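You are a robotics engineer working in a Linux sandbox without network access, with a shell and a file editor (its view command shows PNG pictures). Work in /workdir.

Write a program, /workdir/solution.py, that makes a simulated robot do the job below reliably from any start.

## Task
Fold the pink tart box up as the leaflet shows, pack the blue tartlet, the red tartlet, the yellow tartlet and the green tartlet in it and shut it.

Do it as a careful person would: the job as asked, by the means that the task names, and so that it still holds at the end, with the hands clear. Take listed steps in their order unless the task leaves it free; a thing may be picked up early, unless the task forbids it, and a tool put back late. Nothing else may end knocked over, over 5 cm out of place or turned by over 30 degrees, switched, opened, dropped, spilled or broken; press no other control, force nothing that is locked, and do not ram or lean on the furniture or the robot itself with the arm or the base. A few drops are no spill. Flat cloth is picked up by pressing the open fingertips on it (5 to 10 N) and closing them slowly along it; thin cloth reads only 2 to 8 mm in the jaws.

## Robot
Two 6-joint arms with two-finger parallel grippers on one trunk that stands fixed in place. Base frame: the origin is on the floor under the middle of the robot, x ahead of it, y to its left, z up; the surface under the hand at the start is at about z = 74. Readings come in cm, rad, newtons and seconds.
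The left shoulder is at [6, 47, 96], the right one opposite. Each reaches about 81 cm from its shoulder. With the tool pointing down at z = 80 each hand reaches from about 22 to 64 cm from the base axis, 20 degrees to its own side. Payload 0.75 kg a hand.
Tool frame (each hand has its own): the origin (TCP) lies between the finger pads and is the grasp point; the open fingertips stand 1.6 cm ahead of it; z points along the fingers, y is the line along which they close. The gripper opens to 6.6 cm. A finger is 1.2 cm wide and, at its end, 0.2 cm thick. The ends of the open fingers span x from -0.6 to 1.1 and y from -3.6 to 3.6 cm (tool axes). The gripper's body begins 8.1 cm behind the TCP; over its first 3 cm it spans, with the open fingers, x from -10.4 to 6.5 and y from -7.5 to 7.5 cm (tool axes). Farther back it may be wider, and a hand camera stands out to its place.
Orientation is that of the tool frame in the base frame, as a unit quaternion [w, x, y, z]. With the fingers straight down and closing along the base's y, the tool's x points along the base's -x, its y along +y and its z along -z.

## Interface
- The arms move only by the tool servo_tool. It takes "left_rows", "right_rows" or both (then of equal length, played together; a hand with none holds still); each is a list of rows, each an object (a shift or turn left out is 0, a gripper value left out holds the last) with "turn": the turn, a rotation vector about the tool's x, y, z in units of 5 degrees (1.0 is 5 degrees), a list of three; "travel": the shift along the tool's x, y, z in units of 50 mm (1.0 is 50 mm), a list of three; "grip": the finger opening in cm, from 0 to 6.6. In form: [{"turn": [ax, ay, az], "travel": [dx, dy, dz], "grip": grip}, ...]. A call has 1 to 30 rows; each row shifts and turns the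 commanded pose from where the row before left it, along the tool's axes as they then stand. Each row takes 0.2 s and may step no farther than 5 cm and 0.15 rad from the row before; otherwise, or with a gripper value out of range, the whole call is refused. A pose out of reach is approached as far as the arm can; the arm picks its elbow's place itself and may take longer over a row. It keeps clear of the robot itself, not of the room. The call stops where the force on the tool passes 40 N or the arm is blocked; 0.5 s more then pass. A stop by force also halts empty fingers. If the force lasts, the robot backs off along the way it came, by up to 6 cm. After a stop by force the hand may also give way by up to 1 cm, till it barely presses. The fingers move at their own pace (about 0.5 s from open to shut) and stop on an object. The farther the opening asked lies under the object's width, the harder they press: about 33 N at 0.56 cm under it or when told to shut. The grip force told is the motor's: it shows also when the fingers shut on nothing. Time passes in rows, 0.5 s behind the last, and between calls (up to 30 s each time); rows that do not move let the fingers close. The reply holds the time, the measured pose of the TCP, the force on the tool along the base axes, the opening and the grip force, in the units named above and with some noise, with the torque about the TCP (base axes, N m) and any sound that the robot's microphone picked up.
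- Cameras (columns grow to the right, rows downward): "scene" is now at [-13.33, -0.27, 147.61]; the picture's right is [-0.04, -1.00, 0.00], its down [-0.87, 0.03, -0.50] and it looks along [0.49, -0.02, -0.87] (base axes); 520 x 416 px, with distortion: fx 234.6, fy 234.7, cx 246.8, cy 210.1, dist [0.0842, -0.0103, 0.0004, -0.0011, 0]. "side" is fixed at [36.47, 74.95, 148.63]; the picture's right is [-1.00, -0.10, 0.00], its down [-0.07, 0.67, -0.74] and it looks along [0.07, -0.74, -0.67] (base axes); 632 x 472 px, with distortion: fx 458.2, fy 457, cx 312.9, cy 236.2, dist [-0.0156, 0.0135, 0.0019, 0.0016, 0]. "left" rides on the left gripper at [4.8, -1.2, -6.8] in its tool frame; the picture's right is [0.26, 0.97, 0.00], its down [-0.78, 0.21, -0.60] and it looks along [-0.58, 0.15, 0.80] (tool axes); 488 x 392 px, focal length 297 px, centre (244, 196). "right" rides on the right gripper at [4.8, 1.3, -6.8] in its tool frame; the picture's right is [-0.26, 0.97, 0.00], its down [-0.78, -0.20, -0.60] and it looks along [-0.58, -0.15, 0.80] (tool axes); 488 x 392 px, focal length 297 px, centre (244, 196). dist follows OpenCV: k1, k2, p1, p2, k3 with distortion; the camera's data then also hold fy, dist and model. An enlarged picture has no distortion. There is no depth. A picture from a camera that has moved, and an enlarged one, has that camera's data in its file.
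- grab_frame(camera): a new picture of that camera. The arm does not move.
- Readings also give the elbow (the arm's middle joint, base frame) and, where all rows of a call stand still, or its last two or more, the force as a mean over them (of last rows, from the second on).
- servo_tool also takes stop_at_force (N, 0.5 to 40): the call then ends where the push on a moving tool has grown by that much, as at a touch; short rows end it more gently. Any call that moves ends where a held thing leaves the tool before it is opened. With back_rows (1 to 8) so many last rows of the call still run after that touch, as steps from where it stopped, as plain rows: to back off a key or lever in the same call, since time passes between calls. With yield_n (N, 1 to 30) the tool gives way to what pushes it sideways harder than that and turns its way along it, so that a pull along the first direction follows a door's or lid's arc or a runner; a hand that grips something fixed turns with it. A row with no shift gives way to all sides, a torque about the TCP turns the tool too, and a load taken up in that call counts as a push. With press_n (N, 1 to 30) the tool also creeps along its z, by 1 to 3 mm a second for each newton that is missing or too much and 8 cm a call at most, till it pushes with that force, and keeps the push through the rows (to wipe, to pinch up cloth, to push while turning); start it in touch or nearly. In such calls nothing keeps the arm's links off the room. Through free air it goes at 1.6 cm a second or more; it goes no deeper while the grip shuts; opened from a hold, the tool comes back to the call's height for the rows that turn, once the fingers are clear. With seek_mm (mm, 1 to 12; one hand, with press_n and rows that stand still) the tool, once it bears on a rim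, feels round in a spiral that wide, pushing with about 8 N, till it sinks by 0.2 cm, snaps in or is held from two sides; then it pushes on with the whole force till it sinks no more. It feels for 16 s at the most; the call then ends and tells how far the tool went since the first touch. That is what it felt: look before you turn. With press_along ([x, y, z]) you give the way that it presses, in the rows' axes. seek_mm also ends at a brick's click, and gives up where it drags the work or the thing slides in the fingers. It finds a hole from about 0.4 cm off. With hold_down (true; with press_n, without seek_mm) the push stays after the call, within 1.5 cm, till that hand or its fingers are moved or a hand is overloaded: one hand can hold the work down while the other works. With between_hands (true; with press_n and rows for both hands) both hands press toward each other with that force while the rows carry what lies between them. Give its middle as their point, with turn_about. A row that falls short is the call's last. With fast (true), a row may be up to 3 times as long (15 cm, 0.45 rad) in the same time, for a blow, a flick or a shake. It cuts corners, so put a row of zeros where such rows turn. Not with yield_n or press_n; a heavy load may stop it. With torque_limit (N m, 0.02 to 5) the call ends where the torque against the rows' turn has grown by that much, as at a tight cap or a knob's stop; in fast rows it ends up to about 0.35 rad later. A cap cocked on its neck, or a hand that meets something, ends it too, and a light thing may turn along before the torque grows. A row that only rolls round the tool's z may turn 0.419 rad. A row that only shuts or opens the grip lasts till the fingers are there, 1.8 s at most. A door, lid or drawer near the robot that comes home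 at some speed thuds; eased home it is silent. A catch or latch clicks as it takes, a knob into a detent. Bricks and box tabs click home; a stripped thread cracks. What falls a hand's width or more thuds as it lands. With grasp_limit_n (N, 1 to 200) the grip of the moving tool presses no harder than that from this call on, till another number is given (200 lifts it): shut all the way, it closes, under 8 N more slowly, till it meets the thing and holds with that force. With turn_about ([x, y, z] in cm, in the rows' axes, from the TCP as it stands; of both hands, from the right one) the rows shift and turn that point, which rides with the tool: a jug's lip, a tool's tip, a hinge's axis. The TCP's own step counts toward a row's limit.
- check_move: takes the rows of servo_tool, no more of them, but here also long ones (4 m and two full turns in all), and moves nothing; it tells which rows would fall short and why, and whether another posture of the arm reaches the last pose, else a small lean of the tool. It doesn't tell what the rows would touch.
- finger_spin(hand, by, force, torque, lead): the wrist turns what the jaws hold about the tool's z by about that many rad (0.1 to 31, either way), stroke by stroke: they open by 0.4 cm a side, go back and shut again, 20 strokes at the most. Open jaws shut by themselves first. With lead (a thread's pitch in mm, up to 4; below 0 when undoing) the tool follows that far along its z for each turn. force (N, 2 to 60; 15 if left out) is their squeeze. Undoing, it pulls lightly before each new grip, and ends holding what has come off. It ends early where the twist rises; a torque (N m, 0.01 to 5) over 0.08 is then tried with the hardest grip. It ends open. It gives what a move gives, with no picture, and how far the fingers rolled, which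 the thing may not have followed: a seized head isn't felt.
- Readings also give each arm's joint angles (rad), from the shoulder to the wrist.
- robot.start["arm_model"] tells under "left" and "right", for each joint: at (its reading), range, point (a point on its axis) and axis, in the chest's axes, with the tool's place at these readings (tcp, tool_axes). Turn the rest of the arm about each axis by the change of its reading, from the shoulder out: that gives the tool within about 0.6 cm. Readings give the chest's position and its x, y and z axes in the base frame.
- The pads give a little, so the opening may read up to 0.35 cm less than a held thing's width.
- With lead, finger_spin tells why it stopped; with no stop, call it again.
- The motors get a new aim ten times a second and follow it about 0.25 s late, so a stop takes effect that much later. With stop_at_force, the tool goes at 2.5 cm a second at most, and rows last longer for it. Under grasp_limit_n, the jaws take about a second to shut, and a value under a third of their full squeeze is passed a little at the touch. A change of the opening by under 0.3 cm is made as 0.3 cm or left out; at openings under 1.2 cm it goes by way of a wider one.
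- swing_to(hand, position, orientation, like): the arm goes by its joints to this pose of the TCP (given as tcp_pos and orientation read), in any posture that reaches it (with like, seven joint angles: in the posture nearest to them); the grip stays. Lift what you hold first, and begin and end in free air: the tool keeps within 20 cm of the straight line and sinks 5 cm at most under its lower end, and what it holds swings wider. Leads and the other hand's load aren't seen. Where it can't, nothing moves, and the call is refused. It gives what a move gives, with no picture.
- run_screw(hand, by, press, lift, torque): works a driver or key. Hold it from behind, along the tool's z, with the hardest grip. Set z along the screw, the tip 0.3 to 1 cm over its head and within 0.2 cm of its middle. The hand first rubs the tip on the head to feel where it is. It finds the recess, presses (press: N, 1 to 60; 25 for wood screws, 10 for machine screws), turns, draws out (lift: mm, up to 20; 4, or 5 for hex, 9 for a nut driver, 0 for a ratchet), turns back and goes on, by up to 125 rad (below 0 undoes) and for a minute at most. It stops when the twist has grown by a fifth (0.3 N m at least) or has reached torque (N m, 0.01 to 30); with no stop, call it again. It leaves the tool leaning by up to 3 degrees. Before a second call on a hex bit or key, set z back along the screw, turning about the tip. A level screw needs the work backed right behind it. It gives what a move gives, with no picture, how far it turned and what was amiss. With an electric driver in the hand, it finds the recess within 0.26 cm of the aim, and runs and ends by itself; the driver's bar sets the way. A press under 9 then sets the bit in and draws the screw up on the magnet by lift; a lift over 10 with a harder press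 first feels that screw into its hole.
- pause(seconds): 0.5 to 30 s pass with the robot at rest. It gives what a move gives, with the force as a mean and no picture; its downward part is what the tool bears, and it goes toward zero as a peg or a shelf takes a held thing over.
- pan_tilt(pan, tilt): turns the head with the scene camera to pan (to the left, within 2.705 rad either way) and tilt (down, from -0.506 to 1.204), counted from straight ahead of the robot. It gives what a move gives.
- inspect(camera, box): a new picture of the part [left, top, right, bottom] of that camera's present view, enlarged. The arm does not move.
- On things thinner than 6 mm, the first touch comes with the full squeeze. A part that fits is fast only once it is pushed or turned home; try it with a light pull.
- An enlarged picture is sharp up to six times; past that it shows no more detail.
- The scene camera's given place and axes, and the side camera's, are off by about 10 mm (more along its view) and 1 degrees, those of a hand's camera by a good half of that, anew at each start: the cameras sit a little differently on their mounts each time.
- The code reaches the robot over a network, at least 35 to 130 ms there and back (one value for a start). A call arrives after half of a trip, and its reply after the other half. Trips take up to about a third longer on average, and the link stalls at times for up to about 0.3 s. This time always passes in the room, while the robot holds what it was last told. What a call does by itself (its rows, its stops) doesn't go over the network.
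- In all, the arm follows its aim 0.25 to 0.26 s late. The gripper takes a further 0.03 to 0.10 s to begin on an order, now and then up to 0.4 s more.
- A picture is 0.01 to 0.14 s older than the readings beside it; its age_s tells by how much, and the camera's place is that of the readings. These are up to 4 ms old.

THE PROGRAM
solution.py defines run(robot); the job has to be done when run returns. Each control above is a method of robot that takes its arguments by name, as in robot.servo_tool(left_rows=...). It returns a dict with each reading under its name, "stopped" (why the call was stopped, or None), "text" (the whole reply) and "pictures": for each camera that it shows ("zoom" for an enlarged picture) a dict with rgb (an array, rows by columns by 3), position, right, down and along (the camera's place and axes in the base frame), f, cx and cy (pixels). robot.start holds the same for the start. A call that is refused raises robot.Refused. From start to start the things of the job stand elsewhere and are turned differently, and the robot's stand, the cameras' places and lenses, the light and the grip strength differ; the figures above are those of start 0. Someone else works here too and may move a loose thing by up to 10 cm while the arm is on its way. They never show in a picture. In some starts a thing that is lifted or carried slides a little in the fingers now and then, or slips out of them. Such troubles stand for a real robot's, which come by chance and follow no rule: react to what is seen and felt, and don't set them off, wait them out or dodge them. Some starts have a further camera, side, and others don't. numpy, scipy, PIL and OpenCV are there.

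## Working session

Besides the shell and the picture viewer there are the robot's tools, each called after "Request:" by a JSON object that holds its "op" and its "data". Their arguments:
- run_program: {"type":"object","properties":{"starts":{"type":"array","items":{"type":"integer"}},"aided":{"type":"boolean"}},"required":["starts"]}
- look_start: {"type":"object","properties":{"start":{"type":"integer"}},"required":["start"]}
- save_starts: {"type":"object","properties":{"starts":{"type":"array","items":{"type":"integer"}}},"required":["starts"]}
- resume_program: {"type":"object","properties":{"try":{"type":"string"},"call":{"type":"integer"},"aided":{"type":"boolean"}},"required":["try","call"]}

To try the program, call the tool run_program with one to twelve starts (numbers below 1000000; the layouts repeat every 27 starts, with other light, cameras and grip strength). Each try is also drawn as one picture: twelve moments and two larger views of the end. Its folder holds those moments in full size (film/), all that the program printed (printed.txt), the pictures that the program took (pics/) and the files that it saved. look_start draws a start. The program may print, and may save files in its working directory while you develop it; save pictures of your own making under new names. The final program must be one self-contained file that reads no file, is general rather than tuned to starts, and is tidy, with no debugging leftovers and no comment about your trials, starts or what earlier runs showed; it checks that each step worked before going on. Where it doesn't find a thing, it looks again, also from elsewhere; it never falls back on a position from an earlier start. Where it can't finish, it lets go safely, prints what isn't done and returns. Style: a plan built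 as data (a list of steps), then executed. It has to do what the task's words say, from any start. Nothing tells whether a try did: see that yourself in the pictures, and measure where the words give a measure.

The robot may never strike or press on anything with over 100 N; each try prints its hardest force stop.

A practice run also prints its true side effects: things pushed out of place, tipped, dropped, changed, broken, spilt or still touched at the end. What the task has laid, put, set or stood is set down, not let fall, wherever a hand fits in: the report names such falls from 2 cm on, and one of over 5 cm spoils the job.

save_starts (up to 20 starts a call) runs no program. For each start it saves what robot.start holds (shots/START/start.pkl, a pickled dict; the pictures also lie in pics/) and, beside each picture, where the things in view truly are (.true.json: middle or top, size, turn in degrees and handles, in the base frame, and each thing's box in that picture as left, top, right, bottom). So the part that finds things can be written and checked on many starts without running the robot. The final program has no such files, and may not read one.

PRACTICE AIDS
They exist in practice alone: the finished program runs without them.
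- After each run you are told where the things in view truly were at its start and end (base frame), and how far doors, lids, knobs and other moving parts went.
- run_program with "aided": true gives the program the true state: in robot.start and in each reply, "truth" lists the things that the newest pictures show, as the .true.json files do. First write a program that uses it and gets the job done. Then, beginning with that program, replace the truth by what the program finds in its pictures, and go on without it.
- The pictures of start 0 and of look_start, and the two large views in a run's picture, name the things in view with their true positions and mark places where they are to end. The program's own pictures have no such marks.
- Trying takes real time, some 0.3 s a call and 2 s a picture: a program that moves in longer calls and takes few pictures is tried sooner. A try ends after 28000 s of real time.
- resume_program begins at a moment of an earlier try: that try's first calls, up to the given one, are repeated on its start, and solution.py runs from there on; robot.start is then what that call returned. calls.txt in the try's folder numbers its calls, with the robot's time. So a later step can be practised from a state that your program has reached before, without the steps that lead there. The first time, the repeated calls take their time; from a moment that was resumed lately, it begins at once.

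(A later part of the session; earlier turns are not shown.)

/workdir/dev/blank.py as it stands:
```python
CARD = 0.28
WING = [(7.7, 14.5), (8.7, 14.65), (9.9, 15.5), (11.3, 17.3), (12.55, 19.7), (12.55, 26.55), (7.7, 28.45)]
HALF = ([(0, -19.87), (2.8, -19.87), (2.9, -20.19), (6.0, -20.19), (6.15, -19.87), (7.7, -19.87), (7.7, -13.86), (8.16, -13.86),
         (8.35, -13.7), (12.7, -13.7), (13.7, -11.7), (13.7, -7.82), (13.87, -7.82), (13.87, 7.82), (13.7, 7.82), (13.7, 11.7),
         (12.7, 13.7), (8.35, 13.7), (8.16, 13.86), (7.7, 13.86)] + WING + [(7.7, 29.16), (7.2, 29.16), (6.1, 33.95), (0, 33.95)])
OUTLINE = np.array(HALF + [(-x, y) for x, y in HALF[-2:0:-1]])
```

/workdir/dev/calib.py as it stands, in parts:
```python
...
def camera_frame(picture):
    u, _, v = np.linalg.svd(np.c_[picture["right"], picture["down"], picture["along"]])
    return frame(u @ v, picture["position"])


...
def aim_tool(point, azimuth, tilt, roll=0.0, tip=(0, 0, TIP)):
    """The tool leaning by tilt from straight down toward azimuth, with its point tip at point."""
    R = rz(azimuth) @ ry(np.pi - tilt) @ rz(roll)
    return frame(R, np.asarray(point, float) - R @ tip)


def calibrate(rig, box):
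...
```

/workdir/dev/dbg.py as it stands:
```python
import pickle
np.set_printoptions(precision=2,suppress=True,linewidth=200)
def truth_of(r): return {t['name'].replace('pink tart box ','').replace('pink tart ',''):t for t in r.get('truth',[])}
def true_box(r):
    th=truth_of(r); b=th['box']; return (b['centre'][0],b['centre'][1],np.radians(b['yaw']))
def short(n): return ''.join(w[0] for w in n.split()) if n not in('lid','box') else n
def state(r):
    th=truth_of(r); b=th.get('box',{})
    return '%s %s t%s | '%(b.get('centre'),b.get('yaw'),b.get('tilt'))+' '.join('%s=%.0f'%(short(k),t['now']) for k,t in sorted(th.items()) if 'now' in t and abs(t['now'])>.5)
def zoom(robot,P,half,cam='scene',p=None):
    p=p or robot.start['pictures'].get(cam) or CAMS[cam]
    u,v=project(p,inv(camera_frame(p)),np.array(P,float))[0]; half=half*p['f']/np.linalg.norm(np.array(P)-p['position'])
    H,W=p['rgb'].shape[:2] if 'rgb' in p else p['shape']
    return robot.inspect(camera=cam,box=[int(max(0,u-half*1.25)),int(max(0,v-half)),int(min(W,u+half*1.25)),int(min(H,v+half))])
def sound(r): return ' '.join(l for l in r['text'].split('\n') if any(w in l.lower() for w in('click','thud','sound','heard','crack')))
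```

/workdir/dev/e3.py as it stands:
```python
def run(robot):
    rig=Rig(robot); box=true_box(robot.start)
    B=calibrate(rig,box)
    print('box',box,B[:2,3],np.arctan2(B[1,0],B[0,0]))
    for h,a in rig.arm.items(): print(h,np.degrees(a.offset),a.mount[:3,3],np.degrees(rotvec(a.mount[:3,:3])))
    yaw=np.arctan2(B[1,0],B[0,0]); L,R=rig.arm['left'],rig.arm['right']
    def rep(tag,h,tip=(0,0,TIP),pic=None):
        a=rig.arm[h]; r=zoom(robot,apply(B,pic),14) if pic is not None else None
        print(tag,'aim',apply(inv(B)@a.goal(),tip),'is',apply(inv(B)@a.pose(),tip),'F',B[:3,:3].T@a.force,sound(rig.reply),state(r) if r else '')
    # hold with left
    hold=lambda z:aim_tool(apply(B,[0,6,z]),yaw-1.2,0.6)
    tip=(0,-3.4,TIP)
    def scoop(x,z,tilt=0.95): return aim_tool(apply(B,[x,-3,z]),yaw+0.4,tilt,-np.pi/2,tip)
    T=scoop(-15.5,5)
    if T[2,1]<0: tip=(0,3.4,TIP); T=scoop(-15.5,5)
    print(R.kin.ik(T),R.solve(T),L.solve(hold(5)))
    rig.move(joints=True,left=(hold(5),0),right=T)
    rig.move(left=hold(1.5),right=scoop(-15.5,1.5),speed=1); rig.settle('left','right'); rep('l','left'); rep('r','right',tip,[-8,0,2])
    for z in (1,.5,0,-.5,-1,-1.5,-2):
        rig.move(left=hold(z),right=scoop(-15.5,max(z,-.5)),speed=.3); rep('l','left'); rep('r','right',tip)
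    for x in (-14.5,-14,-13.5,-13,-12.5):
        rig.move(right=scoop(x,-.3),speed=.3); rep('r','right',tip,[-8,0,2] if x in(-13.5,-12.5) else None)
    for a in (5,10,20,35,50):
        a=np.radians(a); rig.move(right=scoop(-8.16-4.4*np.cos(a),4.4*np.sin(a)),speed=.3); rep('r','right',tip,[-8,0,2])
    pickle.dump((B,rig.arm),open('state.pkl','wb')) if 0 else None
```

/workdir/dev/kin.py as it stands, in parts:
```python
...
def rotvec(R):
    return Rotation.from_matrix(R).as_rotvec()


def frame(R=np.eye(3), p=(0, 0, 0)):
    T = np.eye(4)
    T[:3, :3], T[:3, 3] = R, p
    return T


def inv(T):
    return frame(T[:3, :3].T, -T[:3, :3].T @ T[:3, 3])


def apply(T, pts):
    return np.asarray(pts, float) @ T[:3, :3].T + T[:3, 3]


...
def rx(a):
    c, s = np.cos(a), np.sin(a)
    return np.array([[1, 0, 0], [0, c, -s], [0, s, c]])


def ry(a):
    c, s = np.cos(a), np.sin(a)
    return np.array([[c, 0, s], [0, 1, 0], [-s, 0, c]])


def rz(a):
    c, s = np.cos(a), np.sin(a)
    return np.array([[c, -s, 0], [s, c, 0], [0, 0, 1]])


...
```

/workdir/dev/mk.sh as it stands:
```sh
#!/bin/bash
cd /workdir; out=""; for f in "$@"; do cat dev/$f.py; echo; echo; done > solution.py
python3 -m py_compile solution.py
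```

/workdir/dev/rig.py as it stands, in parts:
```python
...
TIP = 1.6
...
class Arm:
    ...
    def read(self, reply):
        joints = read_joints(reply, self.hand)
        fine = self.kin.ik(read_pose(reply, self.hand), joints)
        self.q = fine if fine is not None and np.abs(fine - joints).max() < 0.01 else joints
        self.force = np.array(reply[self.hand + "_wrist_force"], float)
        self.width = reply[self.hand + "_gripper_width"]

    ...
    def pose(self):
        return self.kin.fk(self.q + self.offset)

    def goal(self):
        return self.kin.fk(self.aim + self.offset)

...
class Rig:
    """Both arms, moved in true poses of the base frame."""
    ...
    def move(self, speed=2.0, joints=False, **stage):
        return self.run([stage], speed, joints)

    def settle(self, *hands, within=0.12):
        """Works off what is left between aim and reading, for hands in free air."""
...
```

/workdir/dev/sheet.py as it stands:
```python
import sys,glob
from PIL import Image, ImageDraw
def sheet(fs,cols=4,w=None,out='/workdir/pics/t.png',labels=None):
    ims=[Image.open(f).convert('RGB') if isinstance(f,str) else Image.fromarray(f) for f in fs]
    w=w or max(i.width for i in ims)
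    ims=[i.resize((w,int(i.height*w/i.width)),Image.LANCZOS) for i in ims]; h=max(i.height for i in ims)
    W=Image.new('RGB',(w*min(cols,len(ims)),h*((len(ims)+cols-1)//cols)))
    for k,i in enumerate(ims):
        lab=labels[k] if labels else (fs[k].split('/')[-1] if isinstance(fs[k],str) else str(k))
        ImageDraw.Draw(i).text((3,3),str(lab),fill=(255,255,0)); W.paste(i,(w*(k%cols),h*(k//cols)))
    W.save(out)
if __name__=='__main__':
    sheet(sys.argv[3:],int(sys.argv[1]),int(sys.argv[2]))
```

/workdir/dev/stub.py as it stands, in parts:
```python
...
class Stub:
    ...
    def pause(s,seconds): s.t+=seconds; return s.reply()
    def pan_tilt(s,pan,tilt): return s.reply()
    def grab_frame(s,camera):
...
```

Request:
{"op": "run_program", "data": {"starts": [24], "aided": true}}

```text
start 24: the program ran to its end; ended at 44 s after 42 calls; force stops 0; side effects: tartbox is still touched; picture: runs/009_start24/film.png
truly, at the start (base frame, cm): pink tart box middle [41.1, -7.4, 74.1], turned -7.0 degrees; blue tartlet middle [54.7, 37.9, 75.4], turned -136.0 degrees; pink tart box inside top [41.1, -7.2, 74.3], turned -7.0 degrees; red tartlet middle [31.7, 29.9, 75.4], turned -167.0 degrees; yellow tartlet middle [38.2, -37.0, 75.4], turned 125.0 degrees; green tartlet middle [56.9, -28.3, 75.4], turned -146.0 degrees; pink tart box wall top middle [39.2, -21.5, 74.1], turned to -0.0 degrees (shut 90.0, open 0.0); pink tart box inner wall middle [38.8, -24.6, 74.1], turned to -0.0 degrees (shut 90.0, open 0.0); pink tart box front wall middle [39.7, -18.4, 74.1], turned to -0.0 degrees (shut 90.0, open 0.0); pink tart box left front ear middle [28.8, -16.7, 74.1], turned to -0.0 degrees (shut 90.0, open 0.0); pink tart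 box left lid wing middle [34.1, 15.5, 74.1], turned to 0.0 degrees (shut 90.0, open 0.0); pink tart box left back ear middle [31.6, 4.7, 74.1], turned to 0.0 degrees (shut 90.0, open 0.0); pink tart box right front ear middle [50.6, -19.5, 74.1], turned to -0.0 degrees (shut 90.0, open 0.0); pink tart box lid middle [43.9, 13.9, 74.1], turned to 0.0 degrees (shut 90.0, open 0.0); pink tart box left side middle [30.2, -6.0, 74.1], turned to -0.0 degrees (shut 90.0, open 0.0); pink tart box back wall middle [42.5, 3.5, 74.1], turned to -0.0 degrees (shut 90.0, open 0.0)
truly, at the end (base frame, cm): pink tart box middle [41.1, -7.4, 74.1], turned -7.0 degrees; blue tartlet middle [54.7, 37.9, 75.4], turned -136.0 degrees; pink tart box inside top [41.1, -7.2, 74.3], turned -7.0 degrees; red tartlet middle [31.7, 29.9, 75.4], turned -167.0 degrees; yellow tartlet middle [38.2, -37.0, 75.4], turned 125.0 degrees; green tartlet middle [56.9, -28.3, 75.4], turned -146.0 degrees; pink tart box back wall middle [42.5, 3.5, 74.1], turned to 0.0 degrees (shut 90.0, open 0.0); pink tart box left back ear middle [31.6, 4.7, 74.1], turned to 0.0 degrees (shut 90.0, open 0.0); pink tart box right back ear middle [53.4, 1.8, 74.1], turned to 0.0 degrees (shut 90.0, open 0.0); pink tart box left front ear middle [28.8, -16.7, 74.2], turned to -0.0 degrees (shut 90.0, open 0.0); pink tart box left side middle [30.2, -6.0, 74.1], turned to 0.0 degrees (shut 90.0, open 0.0); pink tart box lid middle [43.9, 13.9, 74.1], turned to -0.0 degrees (shut 90.0, open 0.0); pink tart box front wall middle [39.7, -18.4, 74.2], turned to -0.0 degrees (shut 90.0, open 0.0); pink tart box right side middle [52.0, -8.8, 74.1], turned to 0.0 degrees (shut 90.0, open 0.0); pink tart box wall top middle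 [39.2, -21.5, 74.2], turned to -0.0 degrees (shut 90.0, open 0.0); pink tart box inner wall middle [38.8, -24.6, 74.2], turned to -0.0 degrees (shut 90.0, open 0.0)
truly, parts that move: pink tart box wall top turns from 90 (shut) to 0 (open) degrees: -0 at the start, -0 to -0 on the way, -0 at the end; pink tart box inner wall turns from 90 (shut) to 0 (open) degrees: -0 at the start, -0 to -0 on the way, -0 at the end; pink tart box front wall turns from 90 (shut) to 0 (open) degrees: -0 at the start, -0 to -0 on the way, -0 at the end; pink tart box left front ear turns from 90 (shut) to 0 (open) degrees: -0 at the start, -0 to -0 on the way, -0 at the end; pink tart box left lid wing turns from 90 (shut) to 0 (open) degrees: 0 at the start, 0 to 0 on the way, 0 at the end; pink tart box left back ear turns from 90 (shut) to 0 (open) degrees: 0 at the start, 0 to 0 on the way, 0 at the end; pink tart box right front ear turns from 90 (shut) to 0 (open) degrees: -0 at the start, -0 to -0 on the way, -0 at the end; pink tart box lid turns from 90 (shut) to 0 (open) degrees: 0 at the start, 0 to 0 on the way, -0 at the end
5 87; calibrated 0.2646141301706184
box (41.1, -7.4, np.float64(-0.12217304763960307)) [41.23 -7.31] -0.13700203084463156
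left [ 0.42 -0.02  0.14 -0.91 -1.37 -0.51] [0.23 0.72 0.68] [-0.15  0.59  0.32]
right [ 0.31  0.34 -0.46 -0.16 -0.22 -0.47] [ 0.35 -0.45 -0.11] [0.14 0.18 0.09]
[ 1.44  0.48  2.1  -1.51  0.85  0.87] [ 1.44  0.48  2.11 -1.51  0.86  0.87] [ 0.83  0.75  1.43  0.62  0.52 -0.96]
l aim [0.  6.  1.5] is [0.08 7.08 4.07] F [-6.3  6.9  3.5]  
r aim [-15.5  -3.    1.5] is [-12.36  -4.64   5.47] F [0.6  0.79 2.4 ]  [41.1, -7.4, 74.1] -7.0 t0 | 
l aim [-0.  6.  1.] is [0.21 7.02 3.8 ] F [-3.35  3.78  3.1 ]  
r aim [-15.5  -3.    1. ] is [-12.32  -4.52   5.15] F [-0.94 -6.39  2.8 ]  
l aim [0.  6.  0.5] is [0.14 6.94 3.21] F [-3.07  2.5   3.2 ]  
r aim [-15.5  -3.    0.5] is [-12.29  -4.47   5.1 ] F [-1.81 -6.61  3.8 ]  
l aim [-0.  6.  0.] is [0.24 6.88 3.01] F [ 1.06 -1.07  4.  ]  
r aim [-15.5  -3.    0. ] is [-12.28  -4.44   5.1 ] F [-0.99 -6.7   3.9 ]  
l aim [ 0.   6.  -0.5] is [0.21 6.8  2.62] F [ 2.58 -1.16  2.  ]  
r aim [-15.5  -3.   -0.5] is [-12.27  -4.41   5.1 ] F [ 0.12 -4.53  2.2 ]  
l aim [ 0.  6. -1.] is [0.1  6.84 2.1 ] F [ 2.39 -1.99  2.1 ]  
r aim [-15.5  -3.   -0.5] is [-12.27  -4.38   5.1 ] F [-0.92 -5.07  3.3 ]  
l aim [ 0.   6.  -1.5] is [0.01 6.83 1.62] F [ 2.16 -1.72  3.4 ]  
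r aim [-15.5  -3.   -0.5] is [-12.28  -4.35   5.11] F [ 0.03 -4.64  2.6 ]  
l aim [-0.  6. -2.] is [-0.12  6.86  1.13] F [ 1.79 -1.27  2.6 ]  
r aim [-15.5  -3.   -0.5] is [-12.27  -4.33   5.11] F [-1.7  -4.47  2.3 ]  
r aim [-14.5  -3.   -0.3] is [-11.29  -4.89   5.  ] F [ 0.5   7.34 -4.4 ]  
r aim [-14.   -3.   -0.3] is [-10.81  -4.96   4.94] F [-0.18  6.44 -3.7 ]  
r aim [-13.5  -3.   -0.3] is [-10.17  -4.97   4.94] F [ 0.5  3.7 -3.1]  [41.1, -7.4, 74.1] -7.0 t0 | 
r aim [-13.   -3.   -0.3] is [-9.82 -4.97  4.98] F [-0.37  6.31 -1.6 ]  
r aim [-12.5  -3.   -0.3] is [-9.49 -5.09  4.89] F [ 0.19  4.47 -0.7 ]  [41.1, -7.4, 74.1] -7.0 t0 | 
r aim [-12.54  -3.     0.38] is [-9.72 -5.56  5.26] F [ 1.7  6.7 -5.4]  [41.1, -7.4, 74.1] -7.0 t0 | 
r aim [-12.49  -3.     0.76] is [-9.62 -5.76  5.59] F [ 1.37  7.66 -4.7 ]  [41.1, -7.4, 74.1] -7.0 t0 | 
r aim [-12.29  -3.     1.5 ] is [-9.36 -5.96  6.33] F [ 1.62  6.58 -4.5 ]  [41.1, -7.4, 74.1] -7.0 t0 | 
r aim [-11.76  -3.     2.52] is [-8.76 -6.26  7.33] F [ 0.97  6.9  -3.8 ]  [41.1, -7.4, 74.1] -7.0 t0 | 
r aim [-10.99  -3.     3.37] is [-7.97 -6.76  7.95] F [ 1.56  6.98 -3.5 ]  [41.1, -7.4, 74.1] -7.0 t0 |
```

```bash
cd /workdir; head -8 runs/009*/printed.txt; python3 dev/sheet.py 4 480 runs/009*/pics/*zoom.png
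```

```text
l 153 166; r 145 162; l 146 156; r 154 157; skip
l 140 152; r 150 151; l 82 85; r 75 87; calibrated 0.2646141301706184
box (41.1, -7.4, np.float64(-0.12217304763960307)) [41.23 -7.31] -0.13700203084463156
left [ 0.42 -0.02  0.14 -0.91 -1.37 -0.51] [0.23 0.72 0.68] [-0.15  0.59  0.32]
right [ 0.31  0.34 -0.46 -0.16 -0.22 -0.47] [ 0.35 -0.45 -0.11] [0.14 0.18 0.09]
[ 1.44  0.48  2.1  -1.51  0.85  0.87] [ 1.44  0.48  2.11 -1.51  0.86  0.87] [ 0.83  0.75  1.43  0.62  0.52 -0.96]
l aim [0.  6.  1.5] is [0.08 7.08 4.07] F [-6.3  6.9  3.5]  
r aim [-15.5  -3.    1.5] is [-12.36  -4.64   5.47] F [0.6  0.79 2.4 ]  [41.1, -7.4, 74.1] -7.0 t0 | 
```

View /workdir/pics/t.png

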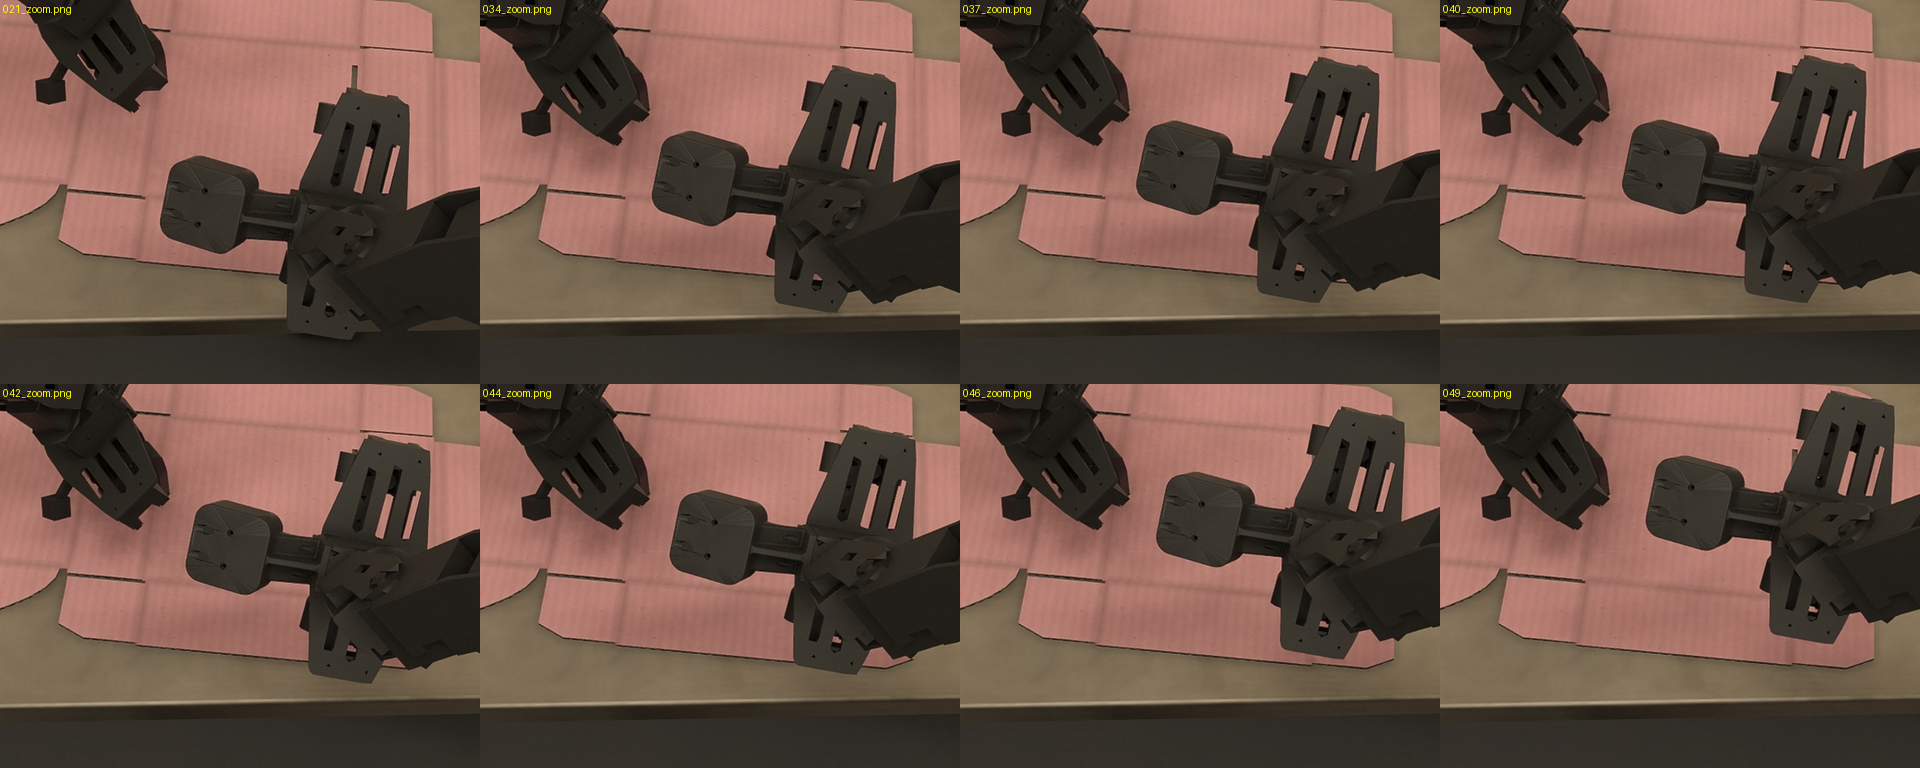

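```bash
cd /workdir && cat >> dev/dbg.py <<'E'
KNOWN=('time_s','left_','right_','chest','head pan','left joints allow','right joints allow')
class Spy:
    def __init__(s,robot): s._r=robot; s.start=robot.start; s.Refused=robot.Refused; s.log=[]; s.n=0
    def __getattr__(s,name):
        def f(**kw):
            r=getattr(s._r,name)(**kw); s.n+=1
            odd=[l for l in r.get('text','').split('\n') if l and not l.startswith(KNOWN)]
            if odd and name not in('inspect','grab_frame'): print('   #%d'%s.n,name,odd)
            s.log.append((name,kw,{k:v for k,v in r.items() if k!='pictures'}))
            return r
        return f
    def save(s): pickle.dump(s.log,open('spy.pkl','wb'))
E
python3 - <<'E'
s=open('/workdir/dev/e3.py').read()
s=s.replace("    rig=Rig(robot);","    robot=Spy(robot); rig=Rig(robot);")
s=s[:s.index("    for z in (1,.5")]+"    robot.save()\n"
s=s.replace("    rig.move(joints=True,left=(hold(5),0),right=T)","    rep('l','left'); rep('r','right',tip)\n    rig.move(joints=True,left=(hold(5),0),right=T); rep('l','left'); rep('r','right',tip)")
open('/workdir/dev/e3b.py','w').write(s)
E
dev/mk.sh kin blank rig calib dbg e3b
```

```text
(no output)
```

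Request:
{"op": "run_program", "data": {"starts": [24], "aided": true}}

```text
start 24: the program ran to its end; ended at 25 s after 18 calls; force stops 0; side effects: none; picture: runs/010_start24/film.png
truly, at the start (base frame, cm): pink tart box middle [41.1, -7.4, 74.1], turned -7.0 degrees; blue tartlet middle [54.7, 37.9, 75.4], turned -136.0 degrees; pink tart box inside top [41.1, -7.2, 74.3], turned -7.0 degrees; red tartlet middle [31.7, 29.9, 75.4], turned -167.0 degrees; yellow tartlet middle [38.2, -37.0, 75.4], turned 125.0 degrees; green tartlet middle [56.9, -28.3, 75.4], turned -146.0 degrees; pink tart box wall top middle [39.2, -21.5, 74.1], turned to -0.0 degrees (shut 90.0, open 0.0); pink tart box inner wall middle [38.8, -24.6, 74.1], turned to -0.0 degrees (shut 90.0, open 0.0); pink tart box front wall middle [39.7, -18.4, 74.1], turned to -0.0 degrees (shut 90.0, open 0.0); pink tart box left front ear middle [28.8, -16.7, 74.1], turned to -0.0 degrees (shut 90.0, open 0.0); pink tart box left lid wing middle [34.1, 15.5, 74.1], turned to 0.0 degrees (shut 90.0, open 0.0); pink tart box left back ear middle [31.6, 4.7, 74.1], turned to 0.0 degrees (shut 90.0, open 0.0); pink tart box right front ear middle [50.6, -19.5, 74.1], turned to -0.0 degrees (shut 90.0, open 0.0); pink tart box lid middle [43.9, 13.9, 74.1], turned to 0.0 degrees (shut 90.0, open 0.0); pink tart box left side middle [30.2, -6.0, 74.1], turned to -0.0 degrees (shut 90.0, open 0.0); pink tart box back wall middle [42.5, 3.5, 74.1], turned to -0.0 degrees (shut 90.0, open 0.0)
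truly, at the end (base frame, cm): pink tart box middle [41.1, -7.4, 74.1], turned -7.0 degrees; blue tartlet middle [54.7, 37.9, 75.4], turned -136.0 degrees; pink tart box inside top [41.1, -7.2, 74.3], turned -7.0 degrees; red tartlet middle [31.7, 29.9, 75.4], turned -167.0 degrees; yellow tartlet middle [38.2, -37.0, 75.4], turned 125.0 degrees; green tartlet middle [56.9, -28.3, 75.4], turned -146.0 degrees; pink tart box back wall middle [42.5, 3.5, 74.1], turned to -0.0 degrees (shut 90.0, open 0.0); pink tart box left side middle [30.2, -6.0, 74.1], turned to -0.0 degrees (shut 90.0, open 0.0); pink tart box left front ear middle [28.8, -16.7, 74.1], turned to -0.0 degrees (shut 90.0, open 0.0); pink tart box left back ear middle [31.6, 4.7, 74.1], turned to 0.0 degrees (shut 90.0, open 0.0); pink tart box right back ear middle [53.4, 1.8, 74.1], turned to 0.0 degrees (shut 90.0, open 0.0); pink tart box lid middle [43.9, 13.9, 74.1], turned to 0.0 degrees (shut 90.0, open 0.0); pink tart box right side middle [52.0, -8.8, 74.1], turned to -0.0 degrees (shut 90.0, open 0.0); pink tart box front wall middle [39.7, -18.4, 74.1], turned to -0.0 degrees (shut 90.0, open 0.0); pink tart box wall top middle [39.2, -21.5, 74.1], turned to -0.0 degrees (shut 90.0, open 0.0); pink tart box left lid wing middle [34.1, 15.5, 74.1], turned to 0.0 degrees (shut 90.0, open 0.0)
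truly, parts that move: pink tart box wall top turns from 90 (shut) to 0 (open) degrees: -0 at the start, -0 to -0 on the way, -0 at the end; pink tart box inner wall turns from 90 (shut) to 0 (open) degrees: -0 at the start, -0 to -0 on the way, -0 at the end; pink tart box front wall turns from 90 (shut) to 0 (open) degrees: -0 at the start, -0 to -0 on the way, -0 at the end; pink tart box left front ear turns from 90 (shut) to 0 (open) degrees: -0 at the start, -0 to -0 on the way, -0 at the end; pink tart box left lid wing turns from 90 (shut) to 0 (open) degrees: 0 at the start, 0 to 0 on the way, 0 at the end; pink tart box left back ear turns from 90 (shut) to 0 (open) degrees: 0 at the start, 0 to 0 on the way, 0 at the end; pink tart box right front ear turns from 90 (shut) to 0 (open) degrees: -0 at the start, -0 to -0 on the way, -0 at the end; pink tart box lid turns from 90 (shut) to 0 (open) degrees: 0 at the start, 0 to 0 on the way, 0 at the end
l 153 166; r 146 162; l 146 157; r 155 158; skip
l 140 151; r 151 151; l 84 85; r 76 88; calibrated 0.2734696025573189
box (41.1, -7.4, np.float64(-0.12217304763960307)) [41.24 -7.31] -0.1364698410768742
left [ 0.41 -0.01  0.13 -0.91 -1.37 -0.48] [0.24 0.73 0.68] [-0.12  0.58  0.31]
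right [ 0.3   0.35 -0.47 -0.16 -0.21 -0.52] [ 0.35 -0.46 -0.11] [0.13 0.19 0.09]
[ 1.44  0.48  2.1  -1.51  0.85  0.87] [ 1.44  0.48  2.11 -1.51  0.86  0.88] [ 0.83  0.75  1.43  0.62  0.52 -0.96]
l aim [-8.75 18.83 13.37] is [-8.69 18.83 13.27] F [ 6.6  -5.45 -0.9 ]  
r aim [-4.56 -3.21 13.7 ] is [-4.48 -3.21 13.56] F [ 5.23  6.77 -0.4 ]  
   #13 servo_tool ["right hand out of reach, approached as far as the arm can: row 21 (row 21: the arm would meet the robot's body; short by 0.4 cm and 0.052 rad)"]
l aim [0. 6. 5.] is [-1.54  7.21  6.38] F [-7.55  5.02  1.1 ]  
r aim [-15.5  -3.    5. ] is [-12.34  -4.45   5.55] F [0.79 2.33 2.1 ]  
   #14 servo_tool ["right hand out of reach, approached as far as the arm can: row 1 (row 1: the arm would meet the robot's body; short by 0.7 cm and 0.017 rad)"]
   #15 servo_tool ["right hand out of reach, approached as far as the arm can: row 1 (row 1: the arm would meet the robot's body; short by 1.4 cm and 0.035 rad)"]
   #16 servo_tool ["right hand out of reach, approached as far as the arm can: row 1 (row 1: the arm would meet the robot's body; short by 1.7 cm and 0.052 rad)"]
   #17 servo_tool ["right hand out of reach, approached as far as the arm can: row 1 (row 1: the arm would meet the robot's body; short by 1.8 cm and 0.052 rad)"]
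l aim [-0.   6.   1.5] is [0.11 7.13 4.1 ] F [-6.26  4.39  2.  ]  
r aim [-15.5  -3.    1.5] is [-12.36  -4.57   5.41] F [ 0.05 -1.1   2.4 ]  [41.1, -7.4, 74.1] -7.0 t0 |
```

```bash
cd /workdir && cat > dev/e3.py <<'E'
def run(robot):
    robot=Spy(robot); rig=Rig(robot); box=true_box(robot.start)
    L,R=rig.arm['left'],rig.arm['right']
    def rowsto(A,Ts):
        rows=[]
        for T in Ts:
            D=inv(A)@T; A=T; rows.append({'travel':(D[:3,3]/5).tolist(),'turn':(np.degrees(rotvec(D[:3,:3]))/5).tolist()})
        return rows
    for x,y in ((5,-10),(12,-10),(16,-10),(19,-10),(22,-10),(-10,-15),(22,-25),(25,-47)):
        Ts=[aim_tool([x,y,z],np.pi/2,0) for z in [100]+list(np.arange(90,69,-1.0))]
        print('probe',x,y,robot._r.check_move(right_rows=rowsto(R.command,Ts))['text'][:260].replace('\n','|'))
    B=calibrate(rig,box)
    yaw=np.arctan2(B[1,0],B[0,0])
    def rep(tag,h,tip=(0,0,TIP),pic=None):
        a=rig.arm[h]; r=zoom(robot,apply(B,pic),14,'side') if pic is not None else None
        print('#%d'%robot.n,tag,'aim',apply(inv(B)@a.goal(),tip),'is',apply(inv(B)@a.pose(),tip),'F',B[:3,:3].T@a.force,state(r) if r else '')
    hold=lambda z:aim_tool(apply(B,[0,7,z]),yaw-1.2,0.7)
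    tip=(0,-3.3,TIP)
    def scoop(x,z,tilt=0.4): return frame(B[:3,:3]@ry(-tilt)@rx(-.3)@rz(np.pi/2)@ry(np.pi),[0,0,0])
    def scoop(x,z,tilt=0.4):
        Rm=B[:3,:3]@ry(-tilt)@rx(.3)@rz(np.pi/2)@ry(np.pi); t=(0,3.3,TIP)
        return frame(Rm,apply(B,[x,-3,z])-Rm@t)
    tip=(0,3.3,TIP); print(scoop(0,0)[:3,:3])
    rig.move(joints=True,left=(hold(5),0),right=scoop(-15.5,5))
    rig.move(left=hold(1.5),right=scoop(-15.5,1.5),speed=1); rig.settle('left','right'); rep('l','left'); rep('r','right',tip,[-8,0,2])
    for z in (.7,0,-.5,-1,-1.5,-2):
        rig.move(left=hold(z),right=scoop(-15.5,max(z,-.5)),speed=.3); rep('l','left'); rep('r','right',tip) if z>-1 else 0
    for x in (-14.2,-13.7,-13.2,-12.7):
        rig.move(right=scoop(x,-.2),speed=.3); rep('r','right',tip,[-8,0,2] if x==-12.7 else None)
    for a in (5,10,20,35,50):
        a=np.radians(a); rig.move(right=scoop(-8.16-4.5*np.cos(a),4.5*np.sin(a)),speed=.3); rep('r','right',tip,[-8,0,2])
    robot.save()
E
cat >> dev/stub.py <<'E'
E
sed -i 's/    def pan_tilt(s/    def check_move(s,**kw): return {"text":""}\n    def pan_tilt(s/' dev/stub.py
dev/mk.sh kin blank rig calib dbg e3;  python3 dev/stub.py 24 2>&1 | cut -c1-200 | sed -n '11,14p;$p'
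```

```text
[[-0.   -0.91  0.41]
 [-0.96  0.11  0.25]
 [-0.27 -0.39 -0.88]]
#14 l aim [0.  7.  1.5] is [0.  7.  1.5] F [0.41 0.76 0.3 ] 
== stub 24 time 38 calls 21 pics 15
```

Request:
{"op": "run_program", "data": {"starts": [24], "aided": true}}

```text
start 24: the program ran to its end; ended at 42 s after 47 calls; force stops 0; side effects: tartbox is still touched; picture: runs/011_start24/film.png
truly, at the start (base frame, cm): pink tart box middle [41.1, -7.4, 74.1], turned -7.0 degrees; blue tartlet middle [54.7, 37.9, 75.4], turned -136.0 degrees; pink tart box inside top [41.1, -7.2, 74.3], turned -7.0 degrees; red tartlet middle [31.7, 29.9, 75.4], turned -167.0 degrees; yellow tartlet middle [38.2, -37.0, 75.4], turned 125.0 degrees; green tartlet middle [56.9, -28.3, 75.4], turned -146.0 degrees; pink tart box wall top middle [39.2, -21.5, 74.1], turned to -0.0 degrees (shut 90.0, open 0.0); pink tart box inner wall middle [38.8, -24.6, 74.1], turned to -0.0 degrees (shut 90.0, open 0.0); pink tart box front wall middle [39.7, -18.4, 74.1], turned to -0.0 degrees (shut 90.0, open 0.0); pink tart box left front ear middle [28.8, -16.7, 74.1], turned to -0.0 degrees (shut 90.0, open 0.0); pink tart box left lid wing middle [34.1, 15.5, 74.1], turned to 0.0 degrees (shut 90.0, open 0.0); pink tart box left back ear middle [31.6, 4.7, 74.1], turned to 0.0 degrees (shut 90.0, open 0.0); pink tart box right front ear middle [50.6, -19.5, 74.1], turned to -0.0 degrees (shut 90.0, open 0.0); pink tart box lid middle [43.9, 13.9, 74.1], turned to 0.0 degrees (shut 90.0, open 0.0); pink tart box left side middle [30.2, -6.0, 74.1], turned to -0.0 degrees (shut 90.0, open 0.0); pink tart box back wall middle [42.5, 3.5, 74.1], turned to -0.0 degrees (shut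 90.0, open 0.0)
truly, at the end (base frame, cm): pink tart box middle [41.7, -8.1, 74.1], turned -7.0 degrees; blue tartlet middle [54.7, 37.9, 75.4], turned -136.0 degrees; pink tart box inside top [41.7, -8.0, 74.3], turned -7.0 degrees; red tartlet middle [31.7, 29.9, 75.4], turned -167.0 degrees; yellow tartlet middle [38.2, -37.0, 75.4], turned 125.0 degrees; green tartlet middle [56.9, -28.3, 75.4], turned -146.0 degrees; pink tart box back wall middle [43.1, 2.8, 74.2], turned to 0.1 degrees (shut 90.0, open 0.0); pink tart box left side middle [30.8, -6.7, 74.2], turned to 0.0 degrees (shut 90.0, open 0.0); pink tart box left back ear middle [32.2, 4.0, 74.2], turned to 0.1 degrees (shut 90.0, open 0.0); pink tart box right back ear middle [54.0, 1.1, 74.2], turned to 0.1 degrees (shut 90.0, open 0.0); pink tart box left front ear middle [29.4, -17.4, 74.2], turned to -0.0 degrees (shut 90.0, open 0.0); pink tart box lid middle [44.5, 13.2, 74.2], turned to -0.1 degrees (shut 90.0, open 0.0); pink tart box right side middle [52.6, -9.6, 74.2], turned to 0.0 degrees (shut 90.0, open 0.0); pink tart box front wall middle [40.3, -19.1, 74.2], turned to -0.0 degrees (shut 90.0, open 0.0); pink tart box left lid wing middle [34.7, 14.8, 74.2], turned to 0.0 degrees (shut 90.0, open 0.0); pink tart box wall top middle [39.9, -22.2, 74.2], turned to -0.0 degrees (shut 90.0, open 0.0)
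truly, parts that move: pink tart box wall top turns from 90 (shut) to 0 (open) degrees: -0 at the start, -0 to -0 on the way, -0 at the end; pink tart box inner wall turns from 90 (shut) to 0 (open) degrees: -0 at the start, -0 to -0 on the way, -0 at the end; pink tart box front wall turns from 90 (shut) to 0 (open) degrees: -0 at the start, -0 to -0 on the way, -0 at the end; pink tart box left front ear turns from 90 (shut) to 0 (open) degrees: -0 at the start, -0 to -0 on the way, -0 at the end; pink tart box left lid wing turns from 90 (shut) to 0 (open) degrees: 0 at the start, 0 to 0 on the way, 0 at the end; pink tart box left back ear turns from 90 (shut) to 0 (open) degrees: 0 at the start, 0 to 0.1 on the way, 0.1 at the end; pink tart box right front ear turns from 90 (shut) to 0 (open) degrees: -0 at the start, -0 to -0 on the way, -0 at the end; pink tart box lid turns from 90 (shut) to 0 (open) degrees: 0 at the start, -0.1 to 0 on the way, -0.1 at the end
ght hand out of reach, approached as far as the arm can: row 1 (row 1: the arm would meet the robot's body; short by 0.8 cm and 0.017 rad)"]
   #16 servo_tool ["right hand out of reach, approached as far as the arm can: row 1 (row 1: the arm would meet the robot's body; short by 0.8 cm and 0.017 rad)"]
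   #17 servo_tool ["right hand out of reach, approached as far as the arm can: row 1 (row 1: the arm would meet the robot's body; short by 0.8 cm and 0.017 rad)"]
#17 l aim [-0.   7.   1.5] is [-0.12  6.97  1.47] F [ 0.42 -1.56  1.  ] 
#18 r aim [-15.5  -3.    1.5] is [-15.41  -3.15   2.83] F [0.23 0.54 2.7 ] [41.1, -7.4, 74.1] -7.0 t0 | 
   #19 servo_tool ["right hand out of reach, approached as far as the arm can: row 1 (row 1: the arm would meet the robot's body; short by 0.3 cm and 0.0 rad)"]
#19 l aim [0.  7.  0.7] is [0.07 6.98 1.3 ] F [-4.96  3.76  2.2 ] 
#19 r aim [-15.5  -3.    0.7] is [-15.42  -3.18   2.81] F [0.42 1.37 2.4 ] 
#20 l aim [-0.  7. -0.] is [0.14 6.89 0.97] F [-6.97  4.39  7.1 ] 
#20 r aim [-15.5  -3.    0. ] is [-15.43  -3.2    2.78] F [0.5  0.78 2.5 ] 
   #21 servo_tool ["right hand out of reach, approached as far as the arm can: row 1 (row 1: the arm would meet the robot's body; short by 0.3 cm and 0.0 rad)"]
#21 l aim [-0.   7.  -0.5] is [0.2  6.84 0.97] F [-6.1   5.41  9.1 ] 
#21 r aim [-15.5  -3.   -0.5] is [-15.47  -3.21   2.75] F [0.21 0.64 2.6 ] 
#22 l aim [-0.  7. -1.] is [0.38 6.65 0.97] F [-8.63  5.47 13.1 ] 
#23 l aim [-0.   7.  -1.5] is [0.55 6.5  0.96] F [-7.82  6.89 16.  ] 
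#24 l aim [-0.  7. -2.] is [0.65 6.39 0.95] F [-9.37  7.89 18.8 ] 
#25 r aim [-14.2  -3.   -0.2] is [-14.17  -3.58   2.83] F [-0.56 -1.09 -2.6 ] 
#26 r aim [-13.7  -3.   -0.2] is [-13.7   -3.57   2.92] F [-2.  -2.3  2.5] 
#27 r aim [-13.2  -3.   -0.2] is [-13.16  -3.74   2.84] F [-2.32 -5.87  2.7 ] 
#29 r aim [-12.7  -3.   -0.2] is [-12.64  -3.74   2.93] F [-3.14 -6.49  3.1 ] [41.6, -8.1, 74.1] -7.0 t0 | 
#31 r aim [-12.64  -3.     0.39] is [-12.5   -3.75   3.4 ] F [ 0.19 -1.39 -4.1 ] [41.6, -8.1, 74.1] -7.0 t0 | 
#33 r aim [-12.59  -3.     0.78] is [-12.36  -3.61   3.84] F [-0.9  -1.54 -4.8 ] [41.7, -8.1, 74.1] -7.0 t0 | 
#35 r aim [-12.39  -3.     1.54] is [-12.17  -3.39   4.66] F [-0.39 -2.28 -4.9 ] [41.7, -8.1, 74.1] -7.0 t0 | 
#37 r aim [-11.85  -3.     2.58] is [-11.54  -3.43   5.76] F [-0.67 -1.   -4.5 ] [41.7, -8.1, 74.1] -7.0 t0 | 
#39 r aim [-11.05  -3.     3.45] is [-10.67  -3.26   6.7 ] F [-0.36 -1.77 -4.5 ] [41.7, -8.1, 74.1] -7.0 t0 |
```

```bash
cd /workdir; head -20 runs/011*/printed.txt | cut -c1-330; python3 dev/sheet.py 4 480 runs/011*/pics/*zoom.png
```

```text
probe 5 -10 right hand would fall short: row 9, 10, 11, 12, 13, 14, 15, 16, 17, 18, 19, 20, 21, 22 (row 9: the arm would meet the robot's body; short by 0.4 cm and 0.0 rad; no clear posture reaches the last pose from here)
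probe 12 -10 right hand would fall short: row 10, 11, 12, 13, 14, 15, 16, 17, 18, 19, 20, 21, 22 (row 10: the arm would meet the robot's body; short by 1.2 cm and 0.0 rad; no clear posture reaches the last pose from here)
probe 16 -10 right hand would fall short: row 10, 11, 12, 13, 14, 15, 16, 17, 18, 19, 20, 21, 22 (row 10: the arm would meet the robot's body; short by 1.1 cm and 0.0 rad; no clear posture reaches the last pose from here)
probe 19 -10 right hand would fall short: row 10, 11, 12, 13, 14, 15, 16, 17, 18, 19, 20, 21, 22 (row 10: the arm would meet the robot's body; short by 1.1 cm and 0.0 rad; no clear posture reaches the last pose from here)
probe 22 -10 right hand would fall short: row 12, 13, 14, 15, 16, 17, 18, 19, 20, 21, 22 (row 12: the arm would meet the robot's body; short by 0.5 cm and 0.0 rad; no clear posture reaches the last pose from here; it does with the tool turned by [-0.367, 0.367, 0.0] rad ab
probe -10 -15 right hand would fall short: row 9, 10, 11, 12, 13, 14, 15, 16, 17, 18, 19, 20, 21, 22 (row 9: the arm would meet the robot's body; short by 0.7 cm and 0.0 rad; no clear posture reaches the last pose from here)
probe 22 -25 right hand would fall short: row 12, 13, 14, 15, 16, 17, 18, 19, 20, 21, 22 (row 12: the arm would meet the robot's body; short by 0.7 cm and 0.0 rad; no clear posture reaches the last pose from here; it does with the tool turned by [-0.367, 0.367, 0.0] rad ab
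probe 25 -47 right hand would fall short: row 18, 19, 20, 21, 22 (row 18: the arm would meet the robot's body; short by 0.5 cm and 0.0 rad; no clear posture reaches the last pose from here; it does with the tool turned by [-0.192, 0.192, 0.0] rad about the base axes)
l 155 167; r 146 162; l 146 158; r 152 155; skip
l 142 151; r 149 151; l 82 84; r 76 85; calibrated 0.3089279941322544
[[-0.02 -0.91  0.41]
 [-0.96  0.13  0.24]
 [-0.27 -0.39 -0.88]]
   #14 servo_tool ["right hand out of reach, approached as far as the arm can: row 3 (row 3: the arm would meet the robot's body; short by 0.6 cm and 0.0 rad)"]
   #15 servo_tool ["right hand out of reach, approached as far as the arm can: row 1 (row 1: the arm would meet the robot's body; short by 0.8 cm and 0.017 rad)"]
   #16 servo_tool ["right hand out of reach, approached as far as the arm can: row 1 (row 1: the arm would meet the robot's body; short by 0.8 cm and 0.017 rad)"]
   #17 servo_tool ["right hand out of reach, approached as far as the arm can: row 1 (row 1: the arm would meet the robot's body; short by 0.8 cm and 0.017 rad)"]
#17 l aim [-0.   7.   1.5] is [-0.12  6.97  1.47] F [ 0.42 -1.56  1.  ] 
#18 r aim [-15.5  -3.    1.5] is [-15.41  -3.15   2.83] F [0.23 0.54 2.7 ] [41.1, -7.4, 74.1] -7.0 t0 | 
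   #19 servo_tool ["right hand out of reach, approached as far as the arm can: row 1 (row 1: the arm would meet the robot's body; short by 0.3 cm and 0.0 rad)"]
```

View /workdir/pics/t.png

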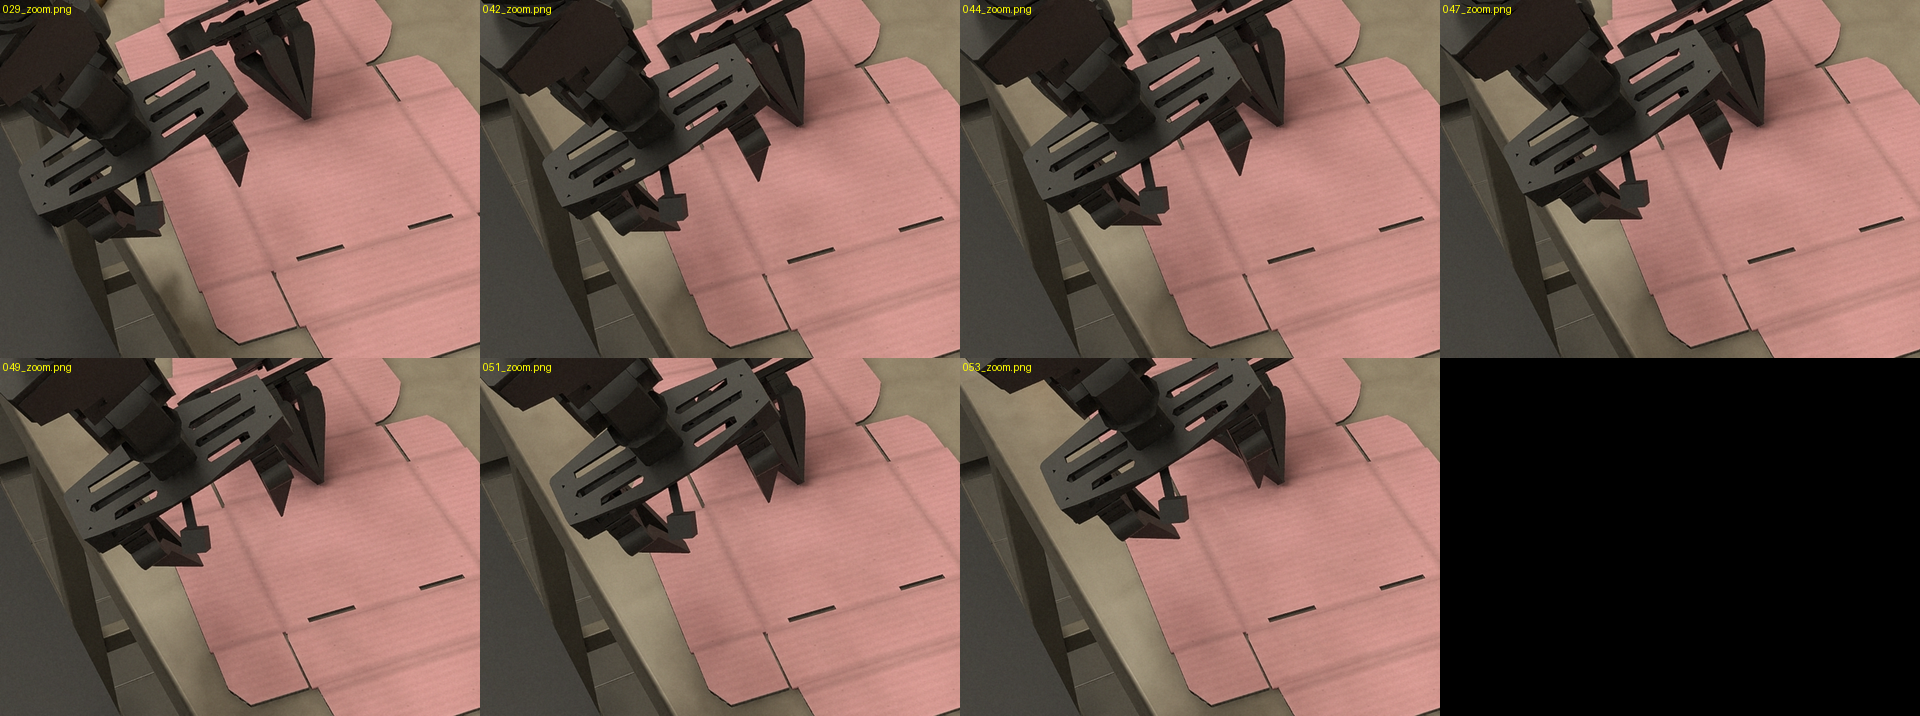

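```bash
cd /workdir && cat > /tmp/t.py <<'E'
import sys,pickle; sys.path.insert(0,'/workdir/dev')
for f in ('kin','blank','rig','calib'): exec(open(f'/workdir/dev/{f}.py').read())
from sheet import sheet
ims=[]
S=2.6
for s in range(27):
    p=pickle.load(open(f'shots/{s}/start.pkl','rb'))['pictures']['scene']
    ys,xs=np.meshgrid(np.arange(62,-62,-1/S),np.arange(95,10,-1/S))
    P=apply(inv(camera_frame(p)),np.stack([xs,ys,0*xs+74],-1)); a=P[...,0]/P[...,2];b=P[...,1]/P[...,2];r=a*a+b*b;k=1+p['dist'][0]*r+p['dist'][1]*r*r
    o=cv2.remap(p['rgb'],(a*k*p['f']+p['cx']).astype('f4'),(b*k*p['fy']+p['cy']).astype('f4'),cv2.INTER_CUBIC)
    for x in (20,40,60,80): cv2.line(o,(0,int((95-x)*S)),(400,int((95-x)*S)),(0,255,255),1)
    cv2.line(o,(int(62*S),0),(int(62*S),400),(0,255,255),1)
    ims.append(o)
sheet(ims,6)
E
python3 /tmp/t.py
```

```text
(no output)
```

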